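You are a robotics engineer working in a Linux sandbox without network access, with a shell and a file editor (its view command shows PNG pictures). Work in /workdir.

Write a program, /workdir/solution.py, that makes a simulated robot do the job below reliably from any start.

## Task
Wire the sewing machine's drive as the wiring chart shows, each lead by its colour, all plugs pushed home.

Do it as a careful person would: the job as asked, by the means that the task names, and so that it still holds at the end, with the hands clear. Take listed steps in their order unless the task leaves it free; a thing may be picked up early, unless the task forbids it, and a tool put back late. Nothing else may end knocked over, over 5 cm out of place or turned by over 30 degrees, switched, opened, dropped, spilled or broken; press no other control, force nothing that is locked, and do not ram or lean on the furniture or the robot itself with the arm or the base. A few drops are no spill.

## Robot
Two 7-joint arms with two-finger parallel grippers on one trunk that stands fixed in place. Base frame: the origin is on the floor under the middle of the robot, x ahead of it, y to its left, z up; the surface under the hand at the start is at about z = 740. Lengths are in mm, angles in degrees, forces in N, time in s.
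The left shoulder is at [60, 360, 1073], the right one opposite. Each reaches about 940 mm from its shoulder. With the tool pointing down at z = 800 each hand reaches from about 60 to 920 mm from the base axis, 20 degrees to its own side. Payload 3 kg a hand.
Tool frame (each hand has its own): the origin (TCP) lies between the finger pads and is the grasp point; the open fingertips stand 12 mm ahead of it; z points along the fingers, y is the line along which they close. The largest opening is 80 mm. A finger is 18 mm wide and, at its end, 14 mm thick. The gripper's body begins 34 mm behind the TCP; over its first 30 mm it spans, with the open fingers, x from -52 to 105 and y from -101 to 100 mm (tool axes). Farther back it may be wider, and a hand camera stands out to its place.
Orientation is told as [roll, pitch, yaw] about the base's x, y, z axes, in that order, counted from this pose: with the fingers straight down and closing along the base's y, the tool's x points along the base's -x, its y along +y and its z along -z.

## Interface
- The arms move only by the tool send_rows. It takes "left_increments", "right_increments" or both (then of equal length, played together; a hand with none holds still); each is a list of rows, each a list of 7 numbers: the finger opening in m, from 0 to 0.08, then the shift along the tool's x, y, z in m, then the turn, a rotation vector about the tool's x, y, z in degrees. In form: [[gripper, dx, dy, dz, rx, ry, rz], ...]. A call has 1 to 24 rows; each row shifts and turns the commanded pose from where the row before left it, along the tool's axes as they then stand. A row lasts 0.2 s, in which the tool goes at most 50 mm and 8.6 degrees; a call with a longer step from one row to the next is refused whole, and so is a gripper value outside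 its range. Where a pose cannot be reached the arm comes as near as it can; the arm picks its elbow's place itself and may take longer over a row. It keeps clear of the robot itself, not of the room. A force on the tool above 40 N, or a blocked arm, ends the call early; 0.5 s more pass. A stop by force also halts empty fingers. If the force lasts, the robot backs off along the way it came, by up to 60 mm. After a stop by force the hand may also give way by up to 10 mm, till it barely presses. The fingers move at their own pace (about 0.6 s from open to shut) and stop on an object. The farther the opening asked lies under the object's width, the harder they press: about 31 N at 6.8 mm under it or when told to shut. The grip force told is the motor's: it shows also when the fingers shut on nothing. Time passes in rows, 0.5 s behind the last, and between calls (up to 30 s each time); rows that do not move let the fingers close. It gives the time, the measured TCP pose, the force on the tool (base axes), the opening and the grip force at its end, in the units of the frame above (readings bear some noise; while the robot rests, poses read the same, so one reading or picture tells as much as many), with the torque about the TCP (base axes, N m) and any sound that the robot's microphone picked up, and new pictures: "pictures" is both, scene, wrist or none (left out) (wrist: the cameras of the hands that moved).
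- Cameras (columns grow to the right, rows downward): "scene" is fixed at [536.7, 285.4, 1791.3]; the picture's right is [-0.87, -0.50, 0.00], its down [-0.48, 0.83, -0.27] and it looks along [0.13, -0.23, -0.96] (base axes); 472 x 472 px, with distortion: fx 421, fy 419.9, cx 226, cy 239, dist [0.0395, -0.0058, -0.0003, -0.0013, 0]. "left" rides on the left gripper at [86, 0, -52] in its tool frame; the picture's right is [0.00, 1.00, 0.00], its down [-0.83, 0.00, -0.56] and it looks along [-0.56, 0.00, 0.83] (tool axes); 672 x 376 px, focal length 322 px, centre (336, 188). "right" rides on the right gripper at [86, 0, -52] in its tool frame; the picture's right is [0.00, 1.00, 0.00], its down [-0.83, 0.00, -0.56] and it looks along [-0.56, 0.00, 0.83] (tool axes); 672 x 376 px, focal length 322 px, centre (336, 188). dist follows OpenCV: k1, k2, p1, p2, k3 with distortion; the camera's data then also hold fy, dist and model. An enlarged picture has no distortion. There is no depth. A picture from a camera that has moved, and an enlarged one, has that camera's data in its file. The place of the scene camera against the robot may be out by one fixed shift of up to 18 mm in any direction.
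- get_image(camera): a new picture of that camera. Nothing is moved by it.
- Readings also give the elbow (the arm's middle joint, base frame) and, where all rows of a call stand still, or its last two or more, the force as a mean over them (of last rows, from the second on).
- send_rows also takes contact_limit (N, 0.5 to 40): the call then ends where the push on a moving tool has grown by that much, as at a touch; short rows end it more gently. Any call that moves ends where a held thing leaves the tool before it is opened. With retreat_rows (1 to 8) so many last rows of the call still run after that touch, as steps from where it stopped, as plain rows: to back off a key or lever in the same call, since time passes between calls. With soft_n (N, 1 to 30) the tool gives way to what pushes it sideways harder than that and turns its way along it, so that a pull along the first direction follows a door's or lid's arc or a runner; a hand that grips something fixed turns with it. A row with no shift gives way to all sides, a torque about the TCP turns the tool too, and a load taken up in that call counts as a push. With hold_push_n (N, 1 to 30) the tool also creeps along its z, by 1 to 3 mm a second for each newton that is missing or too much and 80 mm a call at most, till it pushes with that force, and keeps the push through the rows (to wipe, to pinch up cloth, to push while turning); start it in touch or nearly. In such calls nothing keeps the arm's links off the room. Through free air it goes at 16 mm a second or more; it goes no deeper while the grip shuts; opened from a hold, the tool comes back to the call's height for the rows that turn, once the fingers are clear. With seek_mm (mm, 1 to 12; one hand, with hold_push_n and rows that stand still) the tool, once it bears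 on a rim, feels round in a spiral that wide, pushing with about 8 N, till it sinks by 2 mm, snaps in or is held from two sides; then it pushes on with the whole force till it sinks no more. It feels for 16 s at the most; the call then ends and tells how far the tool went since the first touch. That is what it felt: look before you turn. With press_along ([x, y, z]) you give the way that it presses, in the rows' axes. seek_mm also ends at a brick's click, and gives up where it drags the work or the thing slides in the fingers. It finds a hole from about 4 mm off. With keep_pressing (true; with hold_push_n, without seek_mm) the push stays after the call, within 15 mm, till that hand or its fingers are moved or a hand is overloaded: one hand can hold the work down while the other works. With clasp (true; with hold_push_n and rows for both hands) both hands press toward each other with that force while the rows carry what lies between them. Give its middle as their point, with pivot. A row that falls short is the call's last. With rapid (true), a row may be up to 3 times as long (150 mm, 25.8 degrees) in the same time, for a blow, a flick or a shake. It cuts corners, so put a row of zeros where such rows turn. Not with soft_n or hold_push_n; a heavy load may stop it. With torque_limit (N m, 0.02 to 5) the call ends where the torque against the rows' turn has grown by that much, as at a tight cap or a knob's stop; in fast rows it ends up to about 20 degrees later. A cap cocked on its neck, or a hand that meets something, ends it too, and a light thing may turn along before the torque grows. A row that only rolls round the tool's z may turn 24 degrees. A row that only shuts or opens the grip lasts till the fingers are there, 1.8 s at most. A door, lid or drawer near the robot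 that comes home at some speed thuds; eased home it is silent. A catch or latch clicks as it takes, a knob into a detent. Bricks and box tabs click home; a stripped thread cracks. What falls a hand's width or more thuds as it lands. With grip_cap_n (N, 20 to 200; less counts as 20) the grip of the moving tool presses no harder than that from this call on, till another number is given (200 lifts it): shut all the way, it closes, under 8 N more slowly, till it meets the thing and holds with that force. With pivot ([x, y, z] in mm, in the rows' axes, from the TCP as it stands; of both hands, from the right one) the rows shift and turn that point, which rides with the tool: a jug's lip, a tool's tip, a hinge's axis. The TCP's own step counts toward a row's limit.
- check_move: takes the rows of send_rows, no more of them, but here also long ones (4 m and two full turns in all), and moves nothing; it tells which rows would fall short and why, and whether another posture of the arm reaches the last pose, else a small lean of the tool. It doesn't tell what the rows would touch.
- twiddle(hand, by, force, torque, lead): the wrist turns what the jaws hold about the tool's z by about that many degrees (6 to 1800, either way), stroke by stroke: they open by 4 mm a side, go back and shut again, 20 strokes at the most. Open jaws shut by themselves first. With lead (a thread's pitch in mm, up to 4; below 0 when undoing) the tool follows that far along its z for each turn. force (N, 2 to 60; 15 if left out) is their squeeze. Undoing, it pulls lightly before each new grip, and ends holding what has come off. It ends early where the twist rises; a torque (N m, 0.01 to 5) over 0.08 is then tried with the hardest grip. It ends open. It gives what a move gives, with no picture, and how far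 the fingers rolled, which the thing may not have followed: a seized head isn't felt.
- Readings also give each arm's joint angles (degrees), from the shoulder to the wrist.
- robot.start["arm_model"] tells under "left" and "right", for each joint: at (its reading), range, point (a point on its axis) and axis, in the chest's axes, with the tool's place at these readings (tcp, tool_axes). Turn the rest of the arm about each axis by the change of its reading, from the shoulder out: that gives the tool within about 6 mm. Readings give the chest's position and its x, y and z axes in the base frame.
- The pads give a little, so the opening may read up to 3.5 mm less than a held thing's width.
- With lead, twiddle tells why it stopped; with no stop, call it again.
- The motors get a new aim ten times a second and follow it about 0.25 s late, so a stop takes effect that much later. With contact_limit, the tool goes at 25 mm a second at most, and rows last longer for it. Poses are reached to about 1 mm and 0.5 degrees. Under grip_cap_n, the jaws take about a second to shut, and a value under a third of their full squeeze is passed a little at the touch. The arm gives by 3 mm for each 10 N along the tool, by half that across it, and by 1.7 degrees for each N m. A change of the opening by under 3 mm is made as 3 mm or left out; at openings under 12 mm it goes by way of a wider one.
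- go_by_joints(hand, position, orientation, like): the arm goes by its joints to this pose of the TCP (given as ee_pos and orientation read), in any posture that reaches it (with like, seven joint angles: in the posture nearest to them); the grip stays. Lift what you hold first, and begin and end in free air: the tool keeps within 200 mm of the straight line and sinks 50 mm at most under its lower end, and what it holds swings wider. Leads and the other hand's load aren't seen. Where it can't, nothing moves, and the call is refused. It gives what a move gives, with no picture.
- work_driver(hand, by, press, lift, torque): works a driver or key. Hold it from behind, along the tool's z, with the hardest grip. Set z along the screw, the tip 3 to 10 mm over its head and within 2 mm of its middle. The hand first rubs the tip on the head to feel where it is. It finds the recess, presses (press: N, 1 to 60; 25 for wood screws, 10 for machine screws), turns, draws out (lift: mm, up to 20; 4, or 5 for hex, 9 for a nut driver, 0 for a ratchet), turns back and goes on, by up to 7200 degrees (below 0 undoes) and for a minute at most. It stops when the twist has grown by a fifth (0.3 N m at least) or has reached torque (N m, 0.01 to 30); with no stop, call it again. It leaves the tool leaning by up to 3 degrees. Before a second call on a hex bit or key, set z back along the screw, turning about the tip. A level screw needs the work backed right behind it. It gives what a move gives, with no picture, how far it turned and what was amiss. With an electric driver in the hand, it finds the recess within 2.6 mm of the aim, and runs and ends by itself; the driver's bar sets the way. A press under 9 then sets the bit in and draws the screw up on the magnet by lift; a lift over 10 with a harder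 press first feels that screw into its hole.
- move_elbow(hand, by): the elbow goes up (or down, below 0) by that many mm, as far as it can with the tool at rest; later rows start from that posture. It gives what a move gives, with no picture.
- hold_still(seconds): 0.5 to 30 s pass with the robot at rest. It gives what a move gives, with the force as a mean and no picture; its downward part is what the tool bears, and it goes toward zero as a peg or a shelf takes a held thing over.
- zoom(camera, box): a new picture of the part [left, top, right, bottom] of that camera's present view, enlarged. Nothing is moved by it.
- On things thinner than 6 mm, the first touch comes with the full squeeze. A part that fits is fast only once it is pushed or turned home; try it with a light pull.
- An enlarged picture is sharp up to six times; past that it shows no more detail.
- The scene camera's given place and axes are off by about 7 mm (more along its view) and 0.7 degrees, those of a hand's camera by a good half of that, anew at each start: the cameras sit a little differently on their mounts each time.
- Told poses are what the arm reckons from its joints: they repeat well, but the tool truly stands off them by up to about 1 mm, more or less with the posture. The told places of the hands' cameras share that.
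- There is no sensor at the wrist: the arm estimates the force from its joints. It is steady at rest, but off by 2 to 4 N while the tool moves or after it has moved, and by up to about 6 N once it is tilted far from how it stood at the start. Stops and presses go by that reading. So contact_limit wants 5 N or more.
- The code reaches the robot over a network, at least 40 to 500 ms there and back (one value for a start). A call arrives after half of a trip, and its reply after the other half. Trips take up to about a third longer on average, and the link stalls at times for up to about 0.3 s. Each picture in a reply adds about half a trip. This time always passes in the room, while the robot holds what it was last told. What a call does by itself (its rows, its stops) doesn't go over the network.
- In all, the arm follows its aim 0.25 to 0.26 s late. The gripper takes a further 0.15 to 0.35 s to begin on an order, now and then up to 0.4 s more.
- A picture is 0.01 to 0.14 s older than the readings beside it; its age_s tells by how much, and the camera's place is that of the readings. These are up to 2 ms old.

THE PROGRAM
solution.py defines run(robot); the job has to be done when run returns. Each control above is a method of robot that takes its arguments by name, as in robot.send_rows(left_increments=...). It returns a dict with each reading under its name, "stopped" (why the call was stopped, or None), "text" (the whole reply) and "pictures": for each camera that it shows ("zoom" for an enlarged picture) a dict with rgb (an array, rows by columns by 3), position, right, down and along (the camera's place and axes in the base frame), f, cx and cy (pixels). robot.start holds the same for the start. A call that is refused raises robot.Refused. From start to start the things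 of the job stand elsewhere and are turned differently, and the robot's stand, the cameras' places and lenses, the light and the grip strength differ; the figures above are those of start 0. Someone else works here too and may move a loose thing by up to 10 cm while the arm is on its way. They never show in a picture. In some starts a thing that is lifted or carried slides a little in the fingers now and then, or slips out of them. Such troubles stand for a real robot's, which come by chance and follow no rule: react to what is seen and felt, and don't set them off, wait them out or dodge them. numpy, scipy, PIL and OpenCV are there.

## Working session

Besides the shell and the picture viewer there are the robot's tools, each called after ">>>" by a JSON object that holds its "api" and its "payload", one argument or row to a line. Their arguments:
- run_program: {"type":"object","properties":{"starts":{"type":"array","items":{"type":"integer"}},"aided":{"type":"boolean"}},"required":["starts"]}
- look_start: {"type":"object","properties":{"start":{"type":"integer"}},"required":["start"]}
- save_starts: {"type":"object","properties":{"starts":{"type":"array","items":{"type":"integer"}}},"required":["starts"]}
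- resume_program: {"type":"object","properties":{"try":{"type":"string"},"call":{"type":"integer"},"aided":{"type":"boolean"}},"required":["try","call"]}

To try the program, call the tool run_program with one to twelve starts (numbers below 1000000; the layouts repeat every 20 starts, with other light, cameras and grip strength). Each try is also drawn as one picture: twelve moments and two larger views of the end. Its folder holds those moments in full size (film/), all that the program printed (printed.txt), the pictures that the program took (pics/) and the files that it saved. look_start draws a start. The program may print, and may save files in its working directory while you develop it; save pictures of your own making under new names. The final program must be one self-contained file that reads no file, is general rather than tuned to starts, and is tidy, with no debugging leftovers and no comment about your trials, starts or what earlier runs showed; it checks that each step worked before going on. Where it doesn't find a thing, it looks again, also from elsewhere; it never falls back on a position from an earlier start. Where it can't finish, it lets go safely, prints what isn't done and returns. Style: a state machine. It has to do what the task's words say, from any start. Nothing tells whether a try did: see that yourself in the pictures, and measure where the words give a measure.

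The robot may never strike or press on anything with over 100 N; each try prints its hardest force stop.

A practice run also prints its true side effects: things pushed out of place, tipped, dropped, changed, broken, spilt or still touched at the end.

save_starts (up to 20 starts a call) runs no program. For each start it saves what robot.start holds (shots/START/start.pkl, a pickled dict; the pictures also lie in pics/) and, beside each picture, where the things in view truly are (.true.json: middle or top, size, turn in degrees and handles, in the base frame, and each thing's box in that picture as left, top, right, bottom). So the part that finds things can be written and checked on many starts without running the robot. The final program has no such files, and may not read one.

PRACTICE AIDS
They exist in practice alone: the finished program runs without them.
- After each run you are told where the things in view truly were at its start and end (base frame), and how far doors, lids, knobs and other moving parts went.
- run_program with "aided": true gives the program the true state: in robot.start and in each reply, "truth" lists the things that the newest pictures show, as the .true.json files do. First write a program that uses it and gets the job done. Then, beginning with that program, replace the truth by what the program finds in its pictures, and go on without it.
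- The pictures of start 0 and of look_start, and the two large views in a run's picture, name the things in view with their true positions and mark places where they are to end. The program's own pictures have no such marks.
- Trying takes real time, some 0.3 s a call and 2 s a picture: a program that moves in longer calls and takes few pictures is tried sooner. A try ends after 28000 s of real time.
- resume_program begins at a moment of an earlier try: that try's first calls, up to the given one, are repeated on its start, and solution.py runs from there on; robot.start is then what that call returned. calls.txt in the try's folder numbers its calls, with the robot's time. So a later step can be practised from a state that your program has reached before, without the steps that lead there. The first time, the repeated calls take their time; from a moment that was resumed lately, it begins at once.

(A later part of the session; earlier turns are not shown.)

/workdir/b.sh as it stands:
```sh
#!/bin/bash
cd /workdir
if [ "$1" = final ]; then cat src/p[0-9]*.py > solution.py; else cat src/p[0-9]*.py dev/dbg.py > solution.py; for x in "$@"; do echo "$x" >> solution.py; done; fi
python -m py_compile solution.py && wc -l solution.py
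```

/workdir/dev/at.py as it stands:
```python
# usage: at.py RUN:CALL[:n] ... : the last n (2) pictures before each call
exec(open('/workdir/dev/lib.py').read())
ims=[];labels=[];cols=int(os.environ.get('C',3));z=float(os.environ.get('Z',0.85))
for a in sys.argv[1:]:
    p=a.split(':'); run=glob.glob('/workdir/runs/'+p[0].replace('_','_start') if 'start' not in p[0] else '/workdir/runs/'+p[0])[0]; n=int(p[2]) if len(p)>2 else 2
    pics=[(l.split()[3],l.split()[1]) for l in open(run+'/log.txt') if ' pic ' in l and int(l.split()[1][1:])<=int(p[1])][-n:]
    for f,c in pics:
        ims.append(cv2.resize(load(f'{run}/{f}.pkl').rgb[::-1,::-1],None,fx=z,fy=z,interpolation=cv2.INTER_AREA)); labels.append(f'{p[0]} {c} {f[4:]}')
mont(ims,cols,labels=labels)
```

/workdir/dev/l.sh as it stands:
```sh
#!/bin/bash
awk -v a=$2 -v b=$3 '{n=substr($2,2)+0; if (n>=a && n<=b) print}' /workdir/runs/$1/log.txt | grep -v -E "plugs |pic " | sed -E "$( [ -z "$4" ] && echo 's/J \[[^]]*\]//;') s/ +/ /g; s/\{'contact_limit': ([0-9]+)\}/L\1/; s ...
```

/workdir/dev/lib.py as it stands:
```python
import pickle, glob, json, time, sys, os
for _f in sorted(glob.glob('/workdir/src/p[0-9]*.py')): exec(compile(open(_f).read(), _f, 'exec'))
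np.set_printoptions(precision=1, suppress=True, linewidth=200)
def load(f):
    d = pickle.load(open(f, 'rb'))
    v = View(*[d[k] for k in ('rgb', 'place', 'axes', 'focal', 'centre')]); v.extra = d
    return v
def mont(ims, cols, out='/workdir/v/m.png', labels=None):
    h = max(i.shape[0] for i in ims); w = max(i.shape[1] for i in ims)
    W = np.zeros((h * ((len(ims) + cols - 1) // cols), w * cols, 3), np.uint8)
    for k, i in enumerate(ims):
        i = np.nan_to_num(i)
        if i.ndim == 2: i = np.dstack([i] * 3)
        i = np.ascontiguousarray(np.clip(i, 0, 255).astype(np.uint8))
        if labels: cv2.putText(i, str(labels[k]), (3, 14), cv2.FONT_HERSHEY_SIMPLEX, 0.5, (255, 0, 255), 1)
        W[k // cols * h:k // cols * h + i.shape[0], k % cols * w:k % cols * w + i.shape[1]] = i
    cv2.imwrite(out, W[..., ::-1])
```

>>> {"api": "run_program", "payload": {
  "starts": [1,8],
  "aided": true
}}

```text
start 1: the program ran to its end; ended at 284 s after 142 calls; force stops 0; side effects: none; picture: runs/027_start1/film.png
truly, at the start (base frame, mm): red lead middle [582.0, 222.0, 748.0]; red plug middle [653.0, 98.0, 749.0], turned 21.0 degrees; red plug middle [619.0, 85.0, 749.0], turned 21.0 degrees; yellow lead middle [586.0, 392.0, 743.0]; yellow plug middle [546.0, 254.0, 747.0], turned -23.0 degrees; yellow plug middle [513.0, 268.0, 747.0], turned -23.0 degrees; green lead middle [480.0, 262.0, 743.0]; green plug middle [548.0, 134.0, 747.0], turned 14.0 degrees; green plug middle [513.0, 125.0, 747.0], turned 14.0 degrees; blue lead middle [651.0, -171.0, 743.0]; blue plug middle [642.0, -27.0, 747.0], turned 11.0 degrees; blue plug middle [607.0, -34.0, 747.0], turned 11.0 degrees; black lead middle [549.0, -153.0, 743.0];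 black plug middle [564.0, -12.0, 746.0], turned 1.0 degrees; black plug middle [528.0, -12.0, 746.0], turned 1.0 degrees; white lead middle [450.0, -227.0, 743.0]
truly, at the end (base frame, mm): red lead middle [582.0, 222.0, 748.0]; red plug middle [652.0, 98.0, 749.0], turned 21.0 degrees; red plug middle [620.0, 85.0, 749.0], turned 21.0 degrees; yellow lead middle [586.0, 392.0, 743.0]; yellow plug middle [546.0, 254.0, 747.0], turned -23.0 degrees; yellow plug middle [513.0, 268.0, 747.0], turned -23.0 degrees; green lead middle [515.0, 127.0, 749.0]; green plug middle [593.0, 123.0, 747.0], turned 29.0 degrees; green plug middle [682.0, 120.0, 774.0], turned 90.0 degrees; blue lead middle [651.0, -171.0, 743.0]; blue plug middle [642.0, -27.0, 747.0], turned 11.0 degrees; blue plug middle [607.0, -34.0, 747.0], turned 11.0 degrees; black lead middle [549.0, -153.0, 743.0]; black plug middle [564.0, -12.0, 746.0], turned 1.0 degrees; black plug middle [528.0, -12.0, 746.0], turned 1.0 degrees; white lead middle [450.0, -227.0, 743.0]
16.2
rise
16.2
rise
16.2
rise
16.5
rise
16.2
rise
16.5
turned 0
rise {'snap'}

start 8: the program crashed; ended at 66 s after 38 calls; force stops 0; side effects: none; picture: runs/027_start8/film.png
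truly, at the start (base frame, mm): red lead middle [584.0, 324.0, 743.0]; red plug middle [641.0, 192.0, 749.0], turned 16.0 degrees; red plug middle [606.0, 182.0, 749.0], turned 16.0 degrees; yellow lead middle [502.0, 116.0, 743.0]; yellow plug middle [512.0, -24.0, 747.0], turned 5.0 degrees; yellow plug middle [476.0, -27.0, 747.0], turned 5.0 degrees; green lead middle [426.0, 252.0, 743.0]; green plug middle [467.0, 114.0, 747.0], turned 9.0 degrees; green plug middle [432.0, 108.0, 747.0], turned 9.0 degrees; blue lead middle [662.0, -178.0, 743.0]; blue plug middle [639.0, -33.0, 747.0], turned 34.0 degrees; blue plug middle [610.0, -53.0, 747.0], turned 34.0 degrees; black lead middle [585.0, -295.0, 743.0]; black plug middle [539.0, -160.0, 746.0], turned 26.0 degrees; black plug middle [507.0, -176.0, 746.0], turned 26.0 degrees; white lead middle [463.0, -247.0, 743.0]
truly, at the end (base frame, mm): red lead middle [584.0, 324.0, 743.0]; red plug middle [641.0, 192.0, 749.0], turned 16.0 degrees; red plug middle [606.0, 182.0, 749.0], turned 16.0 degrees; yellow lead middle [505.0, 116.0, 743.0]; yellow plug middle [512.0, -24.0, 747.0], turned 5.0 degrees; yellow plug middle [477.0, -27.0, 747.0], turned 2.0 degrees; green lead middle [449.0, 250.0, 745.0]; green plug middle [477.0, 114.0, 747.0], turned 4.0 degrees; green plug middle [484.0, 109.0, 761.0], turned 20.0 degrees; blue lead middle [662.0, -178.0, 743.0]; blue plug middle [639.0, -33.0, 747.0], turned 34.0 degrees; blue plug middle [610.0, -53.0, 747.0], turned 34.0 degrees; black lead middle [585.0, -295.0, 743.0]; black plug middle [539.0, -160.0, 746.0], turned 26.0 degrees; black plug middle [507.0, -176.0, 746.0], turned 26.0 degrees; white lead middle [463.0, -247.0, 743.0]
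16.3
rise
Traceback (most recent call last):
  File "solution.py", line 1472, in run
    s = j.topple(); builtins.print(s.__name__); assert s.__name__ == "rise"; j.rise(); pick()
                                                                                       ~~~~^^
  File "solution.py", line 1467, in pick
    j.approach(); j.straddle(); j.lower(j.grasp.pose()[0]); h.shut(17); log('  NOTE w', h.width); builtins.print(h.width)
    ~~~~~~~~~~^^
  File "solution.py", line 1438, in g
    r = f(self)
  File "solution.py", line 1121, in approach
    raise Trouble(f'the {plug.colour} plug is not where it was seen')
<run_path>.Trouble: the green plug is not where it was seen
```

```bash
cd /workdir; mkdir -p v/src028; cp src/*.py v/src028/; ./b.sh
```

```text
1460 solution.py
```

>>> {"api": "run_program", "payload": {
  "starts": [2,9,10,11,12,13,14,15,16,17,18,19]
}}

```text
start 2: the program ran to its end; ended at 1325 s after 694 calls; force stops 0; side effects: none; picture: runs/028_start2/film.png
truly, at the start (base frame, mm): red lead middle [691.0, 337.0, 743.0]; red plug middle [681.0, 193.0, 749.0], turned -11.0 degrees; red plug middle [645.0, 200.0, 749.0], turned -11.0 degrees; yellow lead middle [527.0, 310.0, 743.0]; yellow plug middle [573.0, 182.0, 747.0], turned 2.0 degrees; yellow plug middle [544.0, 162.0, 747.0], turned 20.0 degrees; green lead middle [501.0, 427.0, 745.0]; green plug middle [515.0, 290.0, 747.0], turned -2.0 degrees; green plug middle [487.0, 278.0, 747.0], turned 1.0 degrees; blue lead middle [631.0, -158.0, 743.0]; blue plug middle [666.0, -18.0, 747.0], turned -7.0 degrees; blue plug middle [631.0, -14.0, 747.0], turned -7.0 degrees; black lead middle [573.0, -32.0, 743.0]; black plug middle [662.0, 79.0, 746.0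], turned -28.0 degrees; black plug middle [631.0, 97.0, 746.0], turned -34.0 degrees; white lead middle [526.0, -119.0, 744.0]
truly, at the end (base frame, mm): red lead middle [603.0, 305.0, 753.0]; red plug middle [732.0, 405.0, 774.0], turned 90.0 degrees; red plug middle [732.0, 209.0, 774.0], turned 90.0 degrees; yellow lead middle [592.0, 305.0, 755.0]; yellow plug middle [732.0, 346.0, 774.0], turned 90.0 degrees; yellow plug middle [732.0, 248.0, 774.0], turned 89.0 degrees; green lead middle [625.0, 339.0, 762.0]; green plug middle [731.0, 515.0, 775.0], turned 91.0 degrees; green plug middle [732.0, 170.0, 774.0], turned 89.0 degrees; blue lead middle [596.0, 6.0, 752.0]; blue plug middle [731.0, -47.0, 774.0], turned -89.0 degrees; blue plug middle [732.0, 92.0, 774.0], turned -90.0 degrees; black lead middle [609.0, -6.0, 756.0]; black plug middle [730.0, -147.0, 774.0], turned -91.0 degrees; black plug middle [730.0, 131.0, 774.0], turned -89.0 degrees; white lead middle [612.0, -91.0, 757.0]
END t=1324 vacant [] tries 18 troubles 2

start 9: the program ran to its end; ended at 1100 s after 679 calls; force stops 0; side effects: none; picture: runs/028_start9/film.png
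truly, at the start (base frame, mm): red lead middle [647.0, 232.0, 743.0]; red plug middle [633.0, 88.0, 749.0], turned -13.0 degrees; red plug middle [597.0, 97.0, 749.0], turned -13.0 degrees; yellow lead middle [544.0, 229.0, 743.0]; yellow plug middle [553.0, 85.0, 747.0], turned -4.0 degrees; yellow plug middle [517.0, 88.0, 747.0], turned -4.0 degrees; green lead middle [430.0, 185.0, 743.0]; green plug middle [472.0, 47.0, 747.0], turned 9.0 degrees; green plug middle [436.0, 41.0, 747.0], turned 9.0 degrees; blue lead middle [561.0, -273.0, 743.0]; blue plug middle [653.0, -162.0, 747.0], turned -32.0 degrees; blue plug middle [622.0, -143.0, 747.0], turned -32.0 degrees; black lead middle [636.0, -193.0, 747.0]; black plug middle [601.0, -60.0, 746.0], turned 19.0 degrees; black plug middle [568.0, -71.0, 746.0], turned 19.0 degrees; white lead middle [401.0, -186.0, 736.0]
truly, at the end (base frame, mm): red lead middle [549.0, 165.0, 754.0]; red plug middle [682.0, 255.0, 774.0], turned 90.0 degrees; red plug middle [682.0, 59.0, 774.0], turned 90.0 degrees; yellow lead middle [541.0, 143.0, 755.0]; yellow plug middle [681.0, 195.0, 774.0], turned 90.0 degrees; yellow plug middle [682.0, 98.0, 774.0], turned 90.0 degrees; green lead middle [576.0, 192.0, 756.0]; green plug middle [682.0, 365.0, 774.0], turned 91.0 degrees; green plug middle [682.0, 20.0, 774.0], turned 89.0 degrees; blue lead middle [558.0, -131.0, 756.0]; blue plug middle [682.0, -197.0, 774.0], turned -90.0 degrees; blue plug middle [682.0, -58.0, 774.0], turned -90.0 degrees; black lead middle [566.0, -182.0, 756.0]; black plug middle [680.0, -297.0, 774.0], turned -91.0 degrees; black plug middle [680.0, -20.0, 774.0], turned -89.0 degrees; white lead middle [561.0, -234.0, 755.0]
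END t=1100 vacant [] tries 20 troubles 2

start 10: the program ran to its end; ended at 1308 s after 701 calls; force stops 0; side effects: none; picture: runs/028_start10/film.png
truly, at the start (base frame, mm): red lead middle [573.0, 264.0, 743.0]; red plug middle [594.0, 121.0, 749.0], turned 1.0 degrees; red plug middle [558.0, 120.0, 749.0], turned 1.0 degrees; yellow lead middle [468.0, 342.0, 743.0]; yellow plug middle [504.0, 203.0, 747.0], turned 7.0 degrees; yellow plug middle [468.0, 198.0, 747.0], turned 7.0 degrees; green lead middle [367.0, 245.0, 742.0]; green plug middle [420.0, 111.0, 747.0], turned 14.0 degrees; green plug middle [385.0, 102.0, 747.0], turned 14.0 degrees; blue lead middle [582.0, -154.0, 743.0]; blue plug middle [608.0, -14.0, 747.0], turned -2.0 degrees; blue plug middle [572.0, -9.0, 747.0], turned -3.0 degrees; black lead middle [525.0, -191.0, 744.0]; black plug middle [488.0, -52.0, 746.0], turned 23.0 degrees; black plug middle [457.0, -68.0, 746.0], turned 27.0 degrees; white lead middle [465.0, 2.0, 743.0]
truly, at the end (base frame, mm): red lead middle [525.0, 264.0, 757.0]; red plug middle [632.0, 355.0, 774.0], turned -90.0 degrees; red plug middle [631.0, 159.0, 773.0], turned -90.0 degrees; yellow lead middle [492.0, 245.0, 754.0]; yellow plug middle [632.0, 295.0, 774.0], turned 90.0 degrees; yellow plug middle [632.0, 198.0, 774.0], turned 90.0 degrees; green lead middle [524.0, 295.0, 756.0]; green plug middle [632.0, 465.0, 774.0], turned 91.0 degrees; green plug middle [632.0, 120.0, 774.0], turned 90.0 degrees; blue lead middle [497.0, -44.0, 755.0]; blue plug middle [632.0, -97.0, 774.0], turned -90.0 degrees; blue plug middle [632.0, 41.0, 774.0], turned -89.0 degrees; black lead middle [512.0, -66.0,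 756.0]; black plug middle [631.0, -198.0, 774.0], turned -90.0 degrees; black plug middle [631.0, 80.0, 774.0], turned -90.0 degrees; white lead middle [518.0, -117.0, 757.0]
END t=1308 vacant [] tries 18 troubles 1

start 11: the program ran to its end; ended at 1357 s after 727 calls; force stops 0; side effects: none; picture: runs/028_start11/film.png
truly, at the start (base frame, mm): red lead middle [575.0, 266.0, 743.0]; red plug middle [612.0, 127.0, 749.0], turned 8.0 degrees; red plug middle [577.0, 122.0, 749.0], turned 8.0 degrees; yellow lead middle [524.0, 118.0, 743.0]; yellow plug middle [519.0, -28.0, 747.0], turned -17.0 degrees; yellow plug middle [485.0, -17.0, 747.0], turned -17.0 degrees; green lead middle [371.0, 140.0, 742.0]; green plug middle [436.0, 11.0, 747.0], turned 19.0 degrees; green plug middle [402.0, -1.0, 747.0], turned 19.0 degrees; blue lead middle [614.0, -299.0, 743.0]; blue plug middle [597.0, -153.0, 747.0], turned 26.0 degrees; blue plug middle [565.0, -169.0, 747.0], turned 26.0 degrees; black lead middle [526.0, -186.0, 743.0]; black plug middle [594.0, -60.0, 746.0], turned -4.0 degrees; black plug middle [559.0, -58.0, 746.0], turned -4.0 degrees; white lead middle [446.0, -264.0, 743.0]
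truly, at the end (base frame, mm): red lead middle [498.0, 107.0, 755.0]; red plug middle [632.0, 205.0, 774.0], turned 90.0 degrees; red plug middle [632.0, 9.0, 774.0], turned 90.0 degrees; yellow lead middle [492.0, 86.0, 755.0]; yellow plug middle [632.0, 145.0, 774.0], turned 90.0 degrees; yellow plug middle [632.0, 48.0, 774.0], turned 89.0 degrees; green lead middle [526.0, 142.0, 755.0]; green plug middle [632.0, 315.0, 774.0], turned 91.0 degrees; green plug middle [632.0, -30.0, 774.0], turned 90.0 degrees; blue lead middle [496.0, -188.0, 752.0]; blue plug middle [633.0, -246.0, 774.0], turned -90.0 degrees; blue plug middle [633.0, -108.0, 774.0], turned -90.0 degrees; black lead middle [516.0, -196.0, 755.0]; black plug middle [631.0, -348.0, 774.0], turned -91.0 degrees; black plug middle [630.0, -69.0, 774.0], turned -90.0 degrees; white lead middle [511.0, -291.0, 755.0]
END t=1357 vacant [] tries 19 troubles 0

start 12: the program ran to its end; ended at 1100 s after 667 calls; force stops 1, the hardest at 49 N; side effects: none; picture: runs/028_start12/film.png
truly, at the start (base frame, mm): red lead middle [618.0, 180.0, 743.0]; red plug middle [668.0, 44.0, 749.0], turned 13.0 degrees; red plug middle [632.0, 36.0, 749.0], turned 13.0 degrees; yellow lead middle [617.0, 325.0, 744.0]; yellow plug middle [616.0, 181.0, 747.0], turned -8.0 degrees; yellow plug middle [580.0, 185.0, 747.0], turned -8.0 degrees; green lead middle [489.0, 352.0, 743.0]; green plug middle [534.0, 215.0, 747.0], turned 11.0 degrees; green plug middle [498.0, 208.0, 747.0], turned 11.0 degrees; blue lead middle [712.0, -171.0, 743.0]; blue plug middle [694.0, -26.0, 747.0], turned 29.0 degrees; blue plug middle [662.0, -43.0, 747.0], turned 29.0 degrees; black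 lead middle [541.0, -183.0, 744.0]; black plug middle [602.0, -51.0, 746.0], turned -17.0 degrees; black plug middle [568.0, -46.0, 746.0], turned -18.0 degrees; white lead middle [517.0, -212.0, 744.0]
truly, at the end (base frame, mm): red lead middle [520.0, 293.0, 720.0]; red plug middle [732.0, 305.0, 774.0], turned 90.0 degrees; red plug middle [456.0, 290.0, 516.0], turned -28.0 degrees; yellow lead middle [594.0, 216.0, 753.0]; yellow plug middle [731.0, 245.0, 774.0], turned 89.0 degrees; yellow plug middle [732.0, 147.0, 773.0], turned 90.0 degrees; green lead middle [626.0, 242.0, 756.0]; green plug middle [732.0, 415.0, 774.0], turned 91.0 degrees; green plug middle [732.0, 70.0, 774.0], turned 89.0 degrees; blue lead middle [594.0, -76.0, 753.0]; blue plug middle [732.0, -147.0, 774.0], turned -89.0 degrees; blue plug middle [732.0, -9.0, 774.0], turned -89.0 degrees; black lead middle [621.0, -129.0, 755.0]; black plug middle [731.0, 30.0, 774.0], turned -89.0 degrees; white lead middle [625.0, -180.0, 758.0]; white plug middle [730.0, -334.0, 774.0], turned -92.0 degrees
END t=1099 vacant ['2'] tries 18 troubles 1

start 13: the program ran to its end; ended at 1244 s after 740 calls; force stops 2, the hardest at 40 N; side effects: none; picture: runs/028_start13/film.png
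truly, at the start (base frame, mm): red lead middle [581.0, 114.0, 743.0]; red plug middle [607.0, -13.0, 749.0], turned 29.0 degrees; red plug middle [576.0, -31.0, 749.0], turned 29.0 degrees; yellow lead middle [545.0, 237.0, 743.0]; yellow plug middle [558.0, 91.0, 747.0], turned -1.0 degrees; yellow plug middle [522.0, 98.0, 747.0], turned -8.0 degrees; green lead middle [487.0, 294.0, 743.0]; green plug middle [470.0, 156.0, 747.0], turned -14.0 degrees; green plug middle [442.0, 155.0, 747.0], turned -18.0 degrees; blue lead middle [660.0, -369.0, 743.0]; blue plug middle [657.0, -223.0, 747.0], turned 8.0 degrees; blue plug middle [621.0, -231.0, 747.0], turned 8.0 degrees; black lead middle [567.0, -121.0, 743.0]; black plug middle [494.0, 1.0, 746.0], turned 38.0 degrees; black plug middle [466.0, -21.0, 746.0], turned 38.0 degrees; white lead middle [452.0, -306.0, 743.0]
truly, at the end (base frame, mm): red lead middle [553.0, 127.0, 755.0]; red plug middle [682.0, 205.0, 774.0], turned 90.0 degrees; red plug middle [682.0, 9.0, 774.0], turned 90.0 degrees; yellow lead middle [542.0, 100.0, 753.0]; yellow plug middle [682.0, 145.0, 774.0], turned 91.0 degrees; yellow plug middle [682.0, 49.0, 774.0], turned 88.0 degrees; green lead middle [582.0, 116.0, 764.0]; green plug middle [682.0, 315.0, 774.0], turned 92.0 degrees; green plug middle [681.0, -30.0, 774.0], turned 89.0 degrees; blue lead middle [587.0, -306.0, 748.0]; blue plug middle [692.0, -195.0, 747.0], turned -40.0 degrees; blue plug middle [682.0, -247.0, 774.0], turned -90.0 degrees; black lead middle [601.0, -221.0, 761.0]; black plug middle [680.0, -347.0, 774.0], turned -91.0 degrees; black plug middle [680.0, -70.0, 773.0], turned 93.0 degrees; white lead middle [561.0, -291.0, 755.0]
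END t=1243 vacant ['5'] tries 17 troubles 2

start 14: the program ran to its end; ended at 1249 s after 651 calls; force stops 0; side effects: none; picture: runs/028_start14/film.png
truly, at the start (base frame, mm): red lead middle [605.0, 222.0, 743.0]; red plug middle [639.0, 82.0, 749.0], turned 6.0 degrees; red plug middle [603.0, 78.0, 749.0], turned 6.0 degrees; yellow lead middle [509.0, 154.0, 743.0]; yellow plug middle [554.0, 28.0, 747.0], turned 33.0 degrees; yellow plug middle [524.0, 9.0, 747.0], turned 33.0 degrees; green lead middle [432.0, 234.0, 743.0]; green plug middle [488.0, 101.0, 747.0], turned 16.0 degrees; green plug middle [454.0, 91.0, 747.0], turned 16.0 degrees; blue lead middle [664.0, -297.0, 743.0]; blue plug middle [654.0, -151.0, 747.0], turned 23.0 degrees; blue plug middle [620.0, -165.0, 747.0], turned 23.0 degrees; black lead middle [579.0, -167.0, 743.0]; black plug middle [658.0, -46.0, 746.0], turned -12.0 degrees; black plug middle [623.0, -38.0, 746.0], turned -12.0 degrees; white lead middle [423.0, -278.0, 743.0]
truly, at the end (base frame, mm): red lead middle [554.0, 165.0, 753.0]; red plug middle [681.0, 255.0, 774.0], turned 90.0 degrees; red plug middle [682.0, 59.0, 774.0], turned 90.0 degrees; yellow lead middle [546.0, 172.0, 753.0]; yellow plug middle [682.0, 195.0, 774.0], turned 91.0 degrees; yellow plug middle [682.0, 97.0, 774.0], turned 90.0 degrees; green lead middle [576.0, 195.0, 757.0]; green plug middle [682.0, 365.0, 774.0], turned 91.0 degrees; green plug middle [681.0, 20.0, 774.0], turned 89.0 degrees; blue lead middle [546.0, -137.0, 752.0]; blue plug middle [682.0, -197.0, 774.0], turned -90.0 degrees; blue plug middle [682.0, -59.0, 774.0], turned -89.0 degrees; black lead middle [563.0, -149.0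, 755.0]; black plug middle [680.0, -298.0, 774.0], turned -91.0 degrees; black plug middle [680.0, -20.0, 774.0], turned -89.0 degrees; white lead middle [561.0, -241.0, 756.0]
END t=1248 vacant [] tries 19 troubles 2

start 15: the program ran to its end; ended at 1310 s after 688 calls; force stops 0; side effects: none; picture: runs/028_start15/film.png
truly, at the start (base frame, mm): red lead middle [713.0, 298.0, 743.0]; red plug middle [699.0, 152.0, 749.0], turned -27.0 degrees; red plug middle [667.0, 169.0, 749.0], turned -27.0 degrees; yellow lead middle [589.0, 234.0, 743.0]; yellow plug middle [560.0, 92.0, 747.0], turned -19.0 degrees; yellow plug middle [526.0, 104.0, 747.0], turned -19.0 degrees; green lead middle [497.0, 413.0, 743.0]; green plug middle [522.0, 271.0, 747.0], turned 3.0 degrees; green plug middle [486.0, 270.0, 747.0], turned 3.0 degrees; blue lead middle [642.0, -182.0, 743.0]; blue plug middle [680.0, -43.0, 747.0], turned -8.0 degrees; blue plug middle [645.0, -37.0, 747.0], turned -8.0 degrees; black lead middle [555.0, -129.0, 743.0]; black plug middle [600.0, 6.0, 746.0], turned -11.0 degrees; black plug middle [565.0, 13.0, 746.0], turned -11.0 degrees; white lead middle [492.0, -126.0, 743.0]
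truly, at the end (base frame, mm): red lead middle [599.0, 252.0, 753.0]; red plug middle [731.0, 355.0, 774.0], turned 90.0 degrees; red plug middle [732.0, 159.0, 774.0], turned 89.0 degrees; yellow lead middle [592.0, 245.0, 754.0]; yellow plug middle [732.0, 295.0, 774.0], turned 90.0 degrees; yellow plug middle [732.0, 198.0, 774.0], turned 90.0 degrees; green lead middle [626.0, 292.0, 756.0]; green plug middle [732.0, 465.0, 774.0], turned 91.0 degrees; green plug middle [732.0, 120.0, 774.0], turned 90.0 degrees; blue lead middle [596.0, -46.0, 753.0]; blue plug middle [732.0, -97.0, 774.0], turned -89.0 degrees; blue plug middle [732.0, 41.0, 774.0], turned -89.0 degrees; black lead middle [610.0, -57.0, 756.0]; black plug middle [731.0, -198.0, 774.0], turned -91.0 degrees; black plug middle [730.0, 80.0, 774.0], turned -89.0 degrees; white lead middle [612.0, -141.0, 756.0]
END t=1310 vacant [] tries 16 troubles 0

start 16: the program ran to its end; ended at 1369 s after 761 calls; force stops 0; side effects: none; picture: runs/028_start16/film.png
truly, at the start (base frame, mm): red lead middle [606.0, 200.0, 743.0]; red plug middle [584.0, 56.0, 749.0], turned -32.0 degrees; red plug middle [554.0, 75.0, 749.0], turned -32.0 degrees; yellow lead middle [519.0, 206.0, 743.0]; yellow plug middle [490.0, 65.0, 747.0], turned -19.0 degrees; yellow plug middle [456.0, 76.0, 747.0], turned -19.0 degrees; green lead middle [402.0, 306.0, 743.0]; green plug middle [436.0, 166.0, 747.0], turned 6.0 degrees; green plug middle [401.0, 162.0, 747.0], turned 6.0 degrees; blue lead middle [587.0, -201.0, 743.0]; blue plug middle [598.0, -56.0, 747.0], turned 12.0 degrees; blue plug middle [563.0, -63.0, 747.0], turned 12.0 degrees; black lead middle [461.0, -228.0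, 743.0]; black plug middle [508.0, -94.0, 746.0], turned -12.0 degrees; black plug middle [473.0, -86.0, 746.0], turned -12.0 degrees; white lead middle [389.0, -202.0, 743.0]
truly, at the end (base frame, mm): red lead middle [496.0, 206.0, 771.0]; red plug middle [632.0, 305.0, 774.0], turned 90.0 degrees; red plug middle [632.0, 109.0, 774.0], turned 90.0 degrees; yellow lead middle [497.0, 202.0, 758.0]; yellow plug middle [632.0, 245.0, 774.0], turned 89.0 degrees; yellow plug middle [632.0, 148.0, 774.0], turned 90.0 degrees; green lead middle [528.0, 241.0, 759.0]; green plug middle [632.0, 415.0, 774.0], turned 91.0 degrees; green plug middle [632.0, 70.0, 774.0], turned 89.0 degrees; blue lead middle [495.0, -64.0, 754.0]; blue plug middle [631.0, -147.0, 774.0], turned -90.0 degrees; blue plug middle [632.0, -9.0, 774.0], turned -89.0 degrees; black lead middle [509.0, -114.0, 755.0]; black plug middle [630.0, -248.0, 773.0], turned -91.0 degrees; black plug middle [630.0, 30.0, 775.0], turned -90.0 degrees; white lead middle [511.0, -190.0, 755.0]
END t=1369 vacant [] tries 19 troubles 0

start 17: the program ran to its end; ended at 1170 s after 626 calls; force stops 0; side effects: none; picture: runs/028_start17/film.png
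truly, at the start (base frame, mm): red lead middle [477.0, 154.0, 743.0]; red plug middle [546.0, 28.0, 749.0], turned 21.0 degrees; red plug middle [513.0, 14.0, 749.0], turned 21.0 degrees; yellow lead middle [398.0, 114.0, 743.0]; yellow plug middle [446.0, -25.0, 747.0], turned 15.0 degrees; yellow plug middle [410.0, -27.0, 747.0], turned 8.0 degrees; green lead middle [303.0, 191.0, 741.0]; green plug middle [365.0, 69.0, 747.0], turned 21.0 degrees; green plug middle [340.0, 47.0, 747.0], turned 13.0 degrees; blue lead middle [500.0, -362.0, 743.0]; blue plug middle [535.0, -222.0, 747.0], turned -7.0 degrees; blue plug middle [499.0, -217.0, 747.0], turned -7.0 degrees; black lead middle [449.0, -273.0, 743.0]; black plug middle [496.0, -138.0, 746.0], turned -12.0 degrees; black plug middle [461.0, -131.0, 746.0], turned -12.0 degrees; white lead middle [313.0, -375.0, 740.0]
truly, at the end (base frame, mm): red lead middle [453.0, 122.0, 752.0]; red plug middle [582.0, 205.0, 774.0], turned 90.0 degrees; red plug middle [582.0, 9.0, 774.0], turned 90.0 degrees; yellow lead middle [445.0, 81.0, 755.0]; yellow plug middle [582.0, 145.0, 774.0], turned 91.0 degrees; yellow plug middle [582.0, 48.0, 774.0], turned 90.0 degrees; green lead middle [475.0, 143.0, 757.0]; green plug middle [582.0, 315.0, 774.0], turned 91.0 degrees; green plug middle [582.0, -30.0, 774.0], turned 89.0 degrees; blue lead middle [445.0, -191.0, 753.0]; blue plug middle [582.0, -247.0, 774.0], turned -90.0 degrees; blue plug middle [582.0, -108.0, 775.0], turned -90.0 degrees; black lead middle [460.0, -207.0, 756.0]; black plug middle [581.0, -348.0, 774.0], turned -90.0 degrees; black plug middle [580.0, -70.0, 773.0], turned -89.0 degrees; white lead middle [461.0, -290.0, 761.0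]
END t=1170 vacant [] tries 16 troubles 0

start 18: the program ran to its end; ended at 1207 s after 646 calls; force stops 0; side effects: none; picture: runs/028_start18/film.png
truly, at the start (base frame, mm): red lead middle [541.0, 124.0, 743.0]; red plug middle [541.0, -20.0, 749.0], turned -5.0 degrees; red plug middle [505.0, -17.0, 749.0], turned -5.0 degrees; yellow lead middle [478.0, 306.0, 743.0]; yellow plug middle [514.0, 166.0, 747.0], turned 7.0 degrees; yellow plug middle [478.0, 162.0, 747.0], turned 7.0 degrees; green lead middle [390.0, 170.0, 743.0]; green plug middle [436.0, 33.0, 747.0], turned 11.0 degrees; green plug middle [401.0, 26.0, 747.0], turned 11.0 degrees; blue lead middle [536.0, -238.0, 743.0]; blue plug middle [580.0, -100.0, 747.0], turned -11.0 degrees; blue plug middle [545.0, -94.0, 747.0], turned -11.0 degrees; black lead middle [475.0, -299.0, 743.0]; black plug middle [501.0, -159.0, 746.0], turned -3.0 degrees; black plug middle [465.0, -157.0, 746.0], turned -3.0 degrees; white lead middle [428.0, -183.0, 743.0]
truly, at the end (base frame, mm): red lead middle [500.0, 156.0, 755.0]; red plug middle [632.0, 255.0, 774.0], turned 90.0 degrees; red plug middle [632.0, 59.0, 774.0], turned 90.0 degrees; yellow lead middle [505.0, 176.0, 757.0]; yellow plug middle [632.0, 97.0, 774.0], turned 90.0 degrees; yellow plug middle [632.0, 195.0, 774.0], turned 90.0 degrees; green lead middle [525.0, 191.0, 757.0]; green plug middle [632.0, 364.0, 774.0], turned 91.0 degrees; green plug middle [632.0, 20.0, 774.0], turned 89.0 degrees; blue lead middle [495.0, -125.0, 753.0]; blue plug middle [632.0, -197.0, 774.0], turned -90.0 degrees; blue plug middle [632.0, -58.0, 774.0], turned -90.0 degrees; black lead middle [509.0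, -161.0, 754.0]; black plug middle [630.0, -298.0, 774.0], turned -90.0 degrees; black plug middle [629.0, -20.0, 774.0], turned -89.0 degrees; white lead middle [510.0, -237.0, 756.0]
END t=1206 vacant [] tries 17 troubles 0

start 19: the program ran to its end; ended at 1166 s after 693 calls; force stops 0; side effects: none; picture: runs/028_start19/film.png
truly, at the start (base frame, mm): red lead middle [709.0, 181.0, 743.0]; red plug middle [707.0, 37.0, 749.0], turned -8.0 degrees; red plug middle [671.0, 42.0, 749.0], turned -8.0 degrees; yellow lead middle [551.0, 190.0, 743.0]; yellow plug middle [556.0, 47.0, 747.0], turned -4.0 degrees; yellow plug middle [520.0, 48.0, 747.0], turned -6.0 degrees; green lead middle [580.0, 274.0, 744.0]; green plug middle [637.0, 147.0, 747.0], turned 11.0 degrees; green plug middle [599.0, 125.0, 747.0], turned 14.0 degrees; blue lead middle [709.0, -267.0, 743.0]; blue plug middle [681.0, -123.0, 747.0], turned 36.0 degrees; blue plug middle [652.0, -144.0, 747.0], turned 36.0 degrees; black lead middle [614.0, -171.0, 743.0]; black plug middle [640.0, -33.0, 746.0], turned 29.0 degrees; black plug middle [609.0, -50.0, 746.0], turned 29.0 degrees; white lead middle [496.0, -166.0, 743.0]
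truly, at the end (base frame, mm): red lead middle [602.0, 206.0, 755.0]; red plug middle [732.0, 305.0, 774.0], turned 90.0 degrees; red plug middle [732.0, 109.0, 774.0], turned 90.0 degrees; yellow lead middle [594.0, 201.0, 755.0]; yellow plug middle [732.0, 245.0, 774.0], turned 90.0 degrees; yellow plug middle [732.0, 148.0, 774.0], turned 89.0 degrees; green lead middle [626.0, 243.0, 756.0]; green plug middle [732.0, 415.0, 774.0], turned 91.0 degrees; green plug middle [732.0, 70.0, 774.0], turned 89.0 degrees; blue lead middle [596.0, -79.0, 752.0]; blue plug middle [732.0, -147.0, 774.0], turned -90.0 degrees; blue plug middle [732.0, -8.0, 775.0], turned -89.0 degrees; black lead middle [617.0, -94.0, 756.0]; black plug middle [730.0, -247.0, 774.0], turned -92.0 degrees; black plug middle [730.0, 30.0, 774.0], turned -88.0 degrees; white lead middle [611.0, -190.0, 756.0]
END t=1166 vacant [] tries 19 troubles 1
```

```bash
cd /workdir; dev/s '028_start1[23]' 260 | cut -c1-250; dev/s '028_start18' 400 | grep -E "black|gaps"
```

```text
== 028_start12
F 745 Y 50
17 c13 white d226 y-120 93°  op19 c0.4 lamp |w12.2 |h9.2 ok
84 c52 black d149 y-142 78°  op19 c0.3 lifter |w12.2 |h9.0 ok
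145 c90 blue d82 y-94 118° BODY sk-128 ln22 op66 c7.1 None |w16.5 |to d158 y-117 -62° c2.1
185 c112 blue d51 y-74 129° BODY sk-150 ln22 op42 c4.7 None <c121 left the tool> |w16.3 |to d129 y-86 -51° c4.2
224 c136 blue d123 y-93 137° BODY ln10 op24 c2.7 None |w16.3 |to d150 y-65 137° c1.9
262 c159 blue d152 y-62 141°  op25 c0.4 panel |w16.3 |h10.0 ok
349 c213 green d211 y166 -79°  op23 c2.3 treadle |w16.3 |h11.2 ok
413 c252 red d113 y-13 -76°  op24 RUN-24 c3.4 None |w16.6 |to d156 y-34 -76° c1.6
454 c277 red d76 y-6 -81°  sk38 op40 c2.8 power |w29.2 |to d102 y-19 -43° c1.8
489 c300 red d99 y-22 -80°  sk22 op36 c1.9 power |w16.8 |h8.7 ok
557 c339 yellow d149 y140 -107°  sk-45 op47 c4.3 encoder |w30.1 |to d138 y113 -152° c2.2
596 c361 yellow d143 y110 -110°  op25 c3.0 encoder |w16.5 dz2.1 |h9.7 ok <c400 thud> <c400 limit at 49> !!c400 change_hands: NOWAY [ 350. 480. 1080.]
676 c407 black d192 y-156 84°  op19 c0.3 4 |w12.2 |h8.7 ok
746 c449 green d246 y160 -81°  op23 c1.8 3 |w16.3 dz3.4 |h10.8 ok
820 c493 blue d159 y-121 117°  op25 c0.4 5 |w17.8 |to d133 y-115 102° c1.3
866 c515 white d161 y-75 111°  sk22 op35 c1.8 6 |w12.0 |h9.0 ok
934 c557 yellow d147 y40 -67°  op25 c0.4 1 |w16.5 |h11.1 |E n1 4.1(0.,-1.4) |P n9 15.7 snap
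1009 c608 blue d115 y-104 83°  op25 c3.2 5 |w16.2 dz4.7 |h11.1 ok |gaps tre:0.0 pow:-0.5 enc:0.0 3:1.0 1:-0.5(-1.5) |gaps lam:-0.5 lif:1.5 pan:-1.0 4:4.0(+1.5) 6:-2.5 5:1.0 |gaps lif:1.0 pan:-1.5(-1.5) 4:0.0(-2.5) 6:0.0(+3.0) 5:-0.5 !!c667 not done: 
== 028_start13
F 695 Y -49
19 c13 white d221 y-115 88°  op19 c0.3 lamp |w11.8 |h8.0 ok
90 c53 black d201 y51 128°  op19 c0.3 lifter |w11.5 |h8.8 ok
162 c92 blue d72 y-182 98° BODY sk-52 ln22 op66 c7.9 None |w16.8 |to d161 y-206 98° c2.3
232 c129 green d223 y208 -104°  sk-8 op29 RUN22 c6.3 treadle |w16.2 dz3.9 |h16.9 ok
303 c171 red d86 y37 -61°  ln26 op24 RUN22 c7.5 power <c180 limit at 40> <c181 limit at 40> |w16.8 dz1.4 |h13.3 |E n1 5.3 |P n10 18.1(-0.7,-2.1) snap
376 c217 yellow d136 y143 -90°  op23 RUN-24 c4.6 encoder |w16.2 |h12.1 ok
448 c262 blue d12 y-181 80° CORD sk-45 op48 c25.4 None |w2.0 |to d92 y-264 55° c4.7
495 c284 blue d182 y-137 88°  op25 c0.4 panel |w16.2 |h8.8 ok
566 c326 yellow d173 y138 -82°  op25 c0.4 1 |w16.2 |h11.9 ok
638 c370 white d257 y-126 85°  op19 c0.3 6 |w11.5 |h8.2 ok
713 c415 green d269 y202 -101°  op25 c0.4 3 |w16.5 dz1.1 |h11.6 ok
785 c455 red d106 y177 -63° BODY sk-8 ln22 op30 c3.7 None |w17.1 |to d126 y162 -48° c2.0
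830 c482 black d272 y36 121°  op19 c0.3 4 |w11.5 |h8.0 ok
908 c529 red d125 y164 -47°  op24 c0.4 2 |w17.1 |h10.4 |E n3 3.3(3.4,-3.1) |P n20 12.2(2.2,-7.4) |behind -36.(-0.3,4.9) |gaps lam:-1.5 lif:0.5 pan:0.0 6:-3.0 4:1.0 |gaps tre:-0.5 pow:-1.5 enc:-2.0 1:-1.0 3:-1.5 |gaps pow:-1.5 enc:-1.0(+2.0) 1:-2.0 3:
1040 c615 red d24 y56 -1° CORD sk15 ln10 op36 c9.7 None |w2.8 !!c628 move_aside: HELD |UNHOOK c637 z64 |UNHOOK c646 z96
1111 c659 red d73 y12 -12°  sk15 op52 c7.8 2 |w16.8 !!c673 carry: HELD
1156 c685 red d94 y8 -21°  sk22 op52 c9.0 2 |w16.8 |h9.4 ok |gaps lam:-1.0 lif:0.5 pan:-1.5 6:-3.5 4:1.5 |gaps tre:0.0 pow:-1.5 enc:-2.0 1:-1.5 3:-0.5 2:-2.5 !!c740 not done: the blue lead is not in the socket 5
97 c51 black d144 y-159 87°  op19 c0.3 lifter |w11.8 |h9.3 ok
991 c533 black d180 y-188 76°  sk8 op21 RUN-24 c5.3 4 |w13.9 |to d201 y-166 76° c1.4
1047 c558 black d200 y-164 80°  op19 RUN-24 c4.5 4 |w12.0 |h9.6 ok
1127 c602 yellow d199 y46 -104°  op25 c0.4 1 |w16.4 |h9.5 ok |gaps tre:0.0 pow:-2.0 enc:-1.5 3:-0.5 2:-1.0 1:-1.5 |gaps lam:-1.0 lif:1.0 pan:-0.5(+1.5) 6:-3.5 5:-1.0 4:1.0
```

```bash
cd /workdir; dev/l.sh 028_start12 392 407 j | cut -c1-240; dev/l.sh 028_start13 176 182; C=3 Z=0.85 python dev/at.py 028_12:361:1 028_12:399:1 028_12:449:1 028_13:92:1 028_13:129:1 028_13:262:1 028_13:284:1 028_13:370:1 028_13:740:1
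```

```text
c393 l L10 [719.8 245.0 820.5] [0.1 -30.1 -0.1] F [-0.5 -1.1 -2.3] w 23.4 0.0 J [ 23 38 -12 118 9 -5 7] 
c395 l L10 [619.4 245.3 840.6] [0.0 -0.1 -0.3] F [1.4 -0.4 -3.4] w 40.4 0.1 J [ 22 25 -10 123 8 33 6] 
c397 l L10 [620.1 245.7 978.8] [0.0 -0.3 -0.2] F [0.5 -0.6 -3.8] w 40.4 0.2 J [ 23 10 -12 120 3 50 9] 
c397 STATE look left
c398 go_b l [620.9 200.1 1030.7] [-0.1 21.0 -0.3] F [-0.9 -1.3 -4.1] w 40.4 0.0 J [14 21 0 94 5 86 13] 
c399 grasp -> change_hands cpu 1.9
c399 STATE change_hands left
c400 go_b l [492.5 398.6 1092.2] [-5.4 7.7 -1.4] F [-1.8 0.3 -0.2] T [-0.16 0.06 -0.01] w 40.4 0.1 J [ -7 -16 0 131 4 73 -10] heard: thud|stopped : the force on the tool passed its limit at 49 N 
c400 PRINT change_hands: the left hand has no free way to [ 350. 480. 1080.]
c400 STATE recover left
c401 l L10 [544.9 398.8 1029.9] [-5.1 7.8 -1.1] F [-1.9 0.3 0.2] w 40.4 0.1 J [ -6 -3 0 127 5 64 -9] 
c401 STATE look left
c402 go_b l [620.9 199.6 1030.5] [0.0 21.1 -0.2] F [-1.2 1.5 -1.4] w 40.4 0.1 J [-1 22 18 94 -1 86 17] 
c403 grasp -> change_hands cpu 1.9
c403 STATE change_hands left
c404 go_b l [349.5 480.0 1079.9] [0.2 -0.2 0.1] F [0.2 -1.5 -1.4] w 40.4 0.1 J [-23 -44 1 157 0 67 -23] 
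c404 STATE look right
c405 go_b r [485.8 -289.0 1055.0] [-0.6 10.1 -0.1] F [-0.2 0.8 -0.2] w 40.4 0.2 J [ 2 -13 7 134 3 70 7] 
c406 go_b r [621.5 -99.6 1031.0] [0.1 21.0 0.0] F [0.3 -0.5 0.4] w 40.4 0.0 J [11 27 14 85 2 88 24] 
c407 grasp black(552.8 -106.2 84 m0.85) BEHIND (552 -115 84) sk0 ln30 op19 c0.3 4 cpu 1.7
c407 STATE approach right
c177 l L10 [592.5 14.3 777.8] [0.0 -25.9 -61.4] F [-0.7 -0.4 -0.6] w 0.0 20.2 
c178 l [592.5 14.3 778.0] [0.0 -25.9 -61.4] F [-0.3 -0.5 -0.8] w 24.1 0.0 
c178 STATE take left
c179 l L8 [592.3 14.3 755.7] [0.1 -25.9 -61.5] F [-1.7 1.1 1.1] w 23.8 0.0 
c180 l L8 [598.4 2.4 755.5] [0.0 -25.9 -61.5] F [-0.3 0.3 -2.3] T [-0.2 -0.1 -0.02] w 24.1 0.0 row 7 : the force on the tool passed its limit at 40 N 
c181 l L8 [601.9 -1.9 755.7] [0.0 -25.9 -61.4] F [-0.4 0.9 -3.0] T [-0.15 -0.02 -0.08] w 24.1 0.0 row 3 : the force on the tool passed its limit at 40 N 
c182 l [602.0 -1.6 756.6] [0.0 -25.9 -61.4] F [-0.8 0.4 -2.8] w 24.1 0.0 
```

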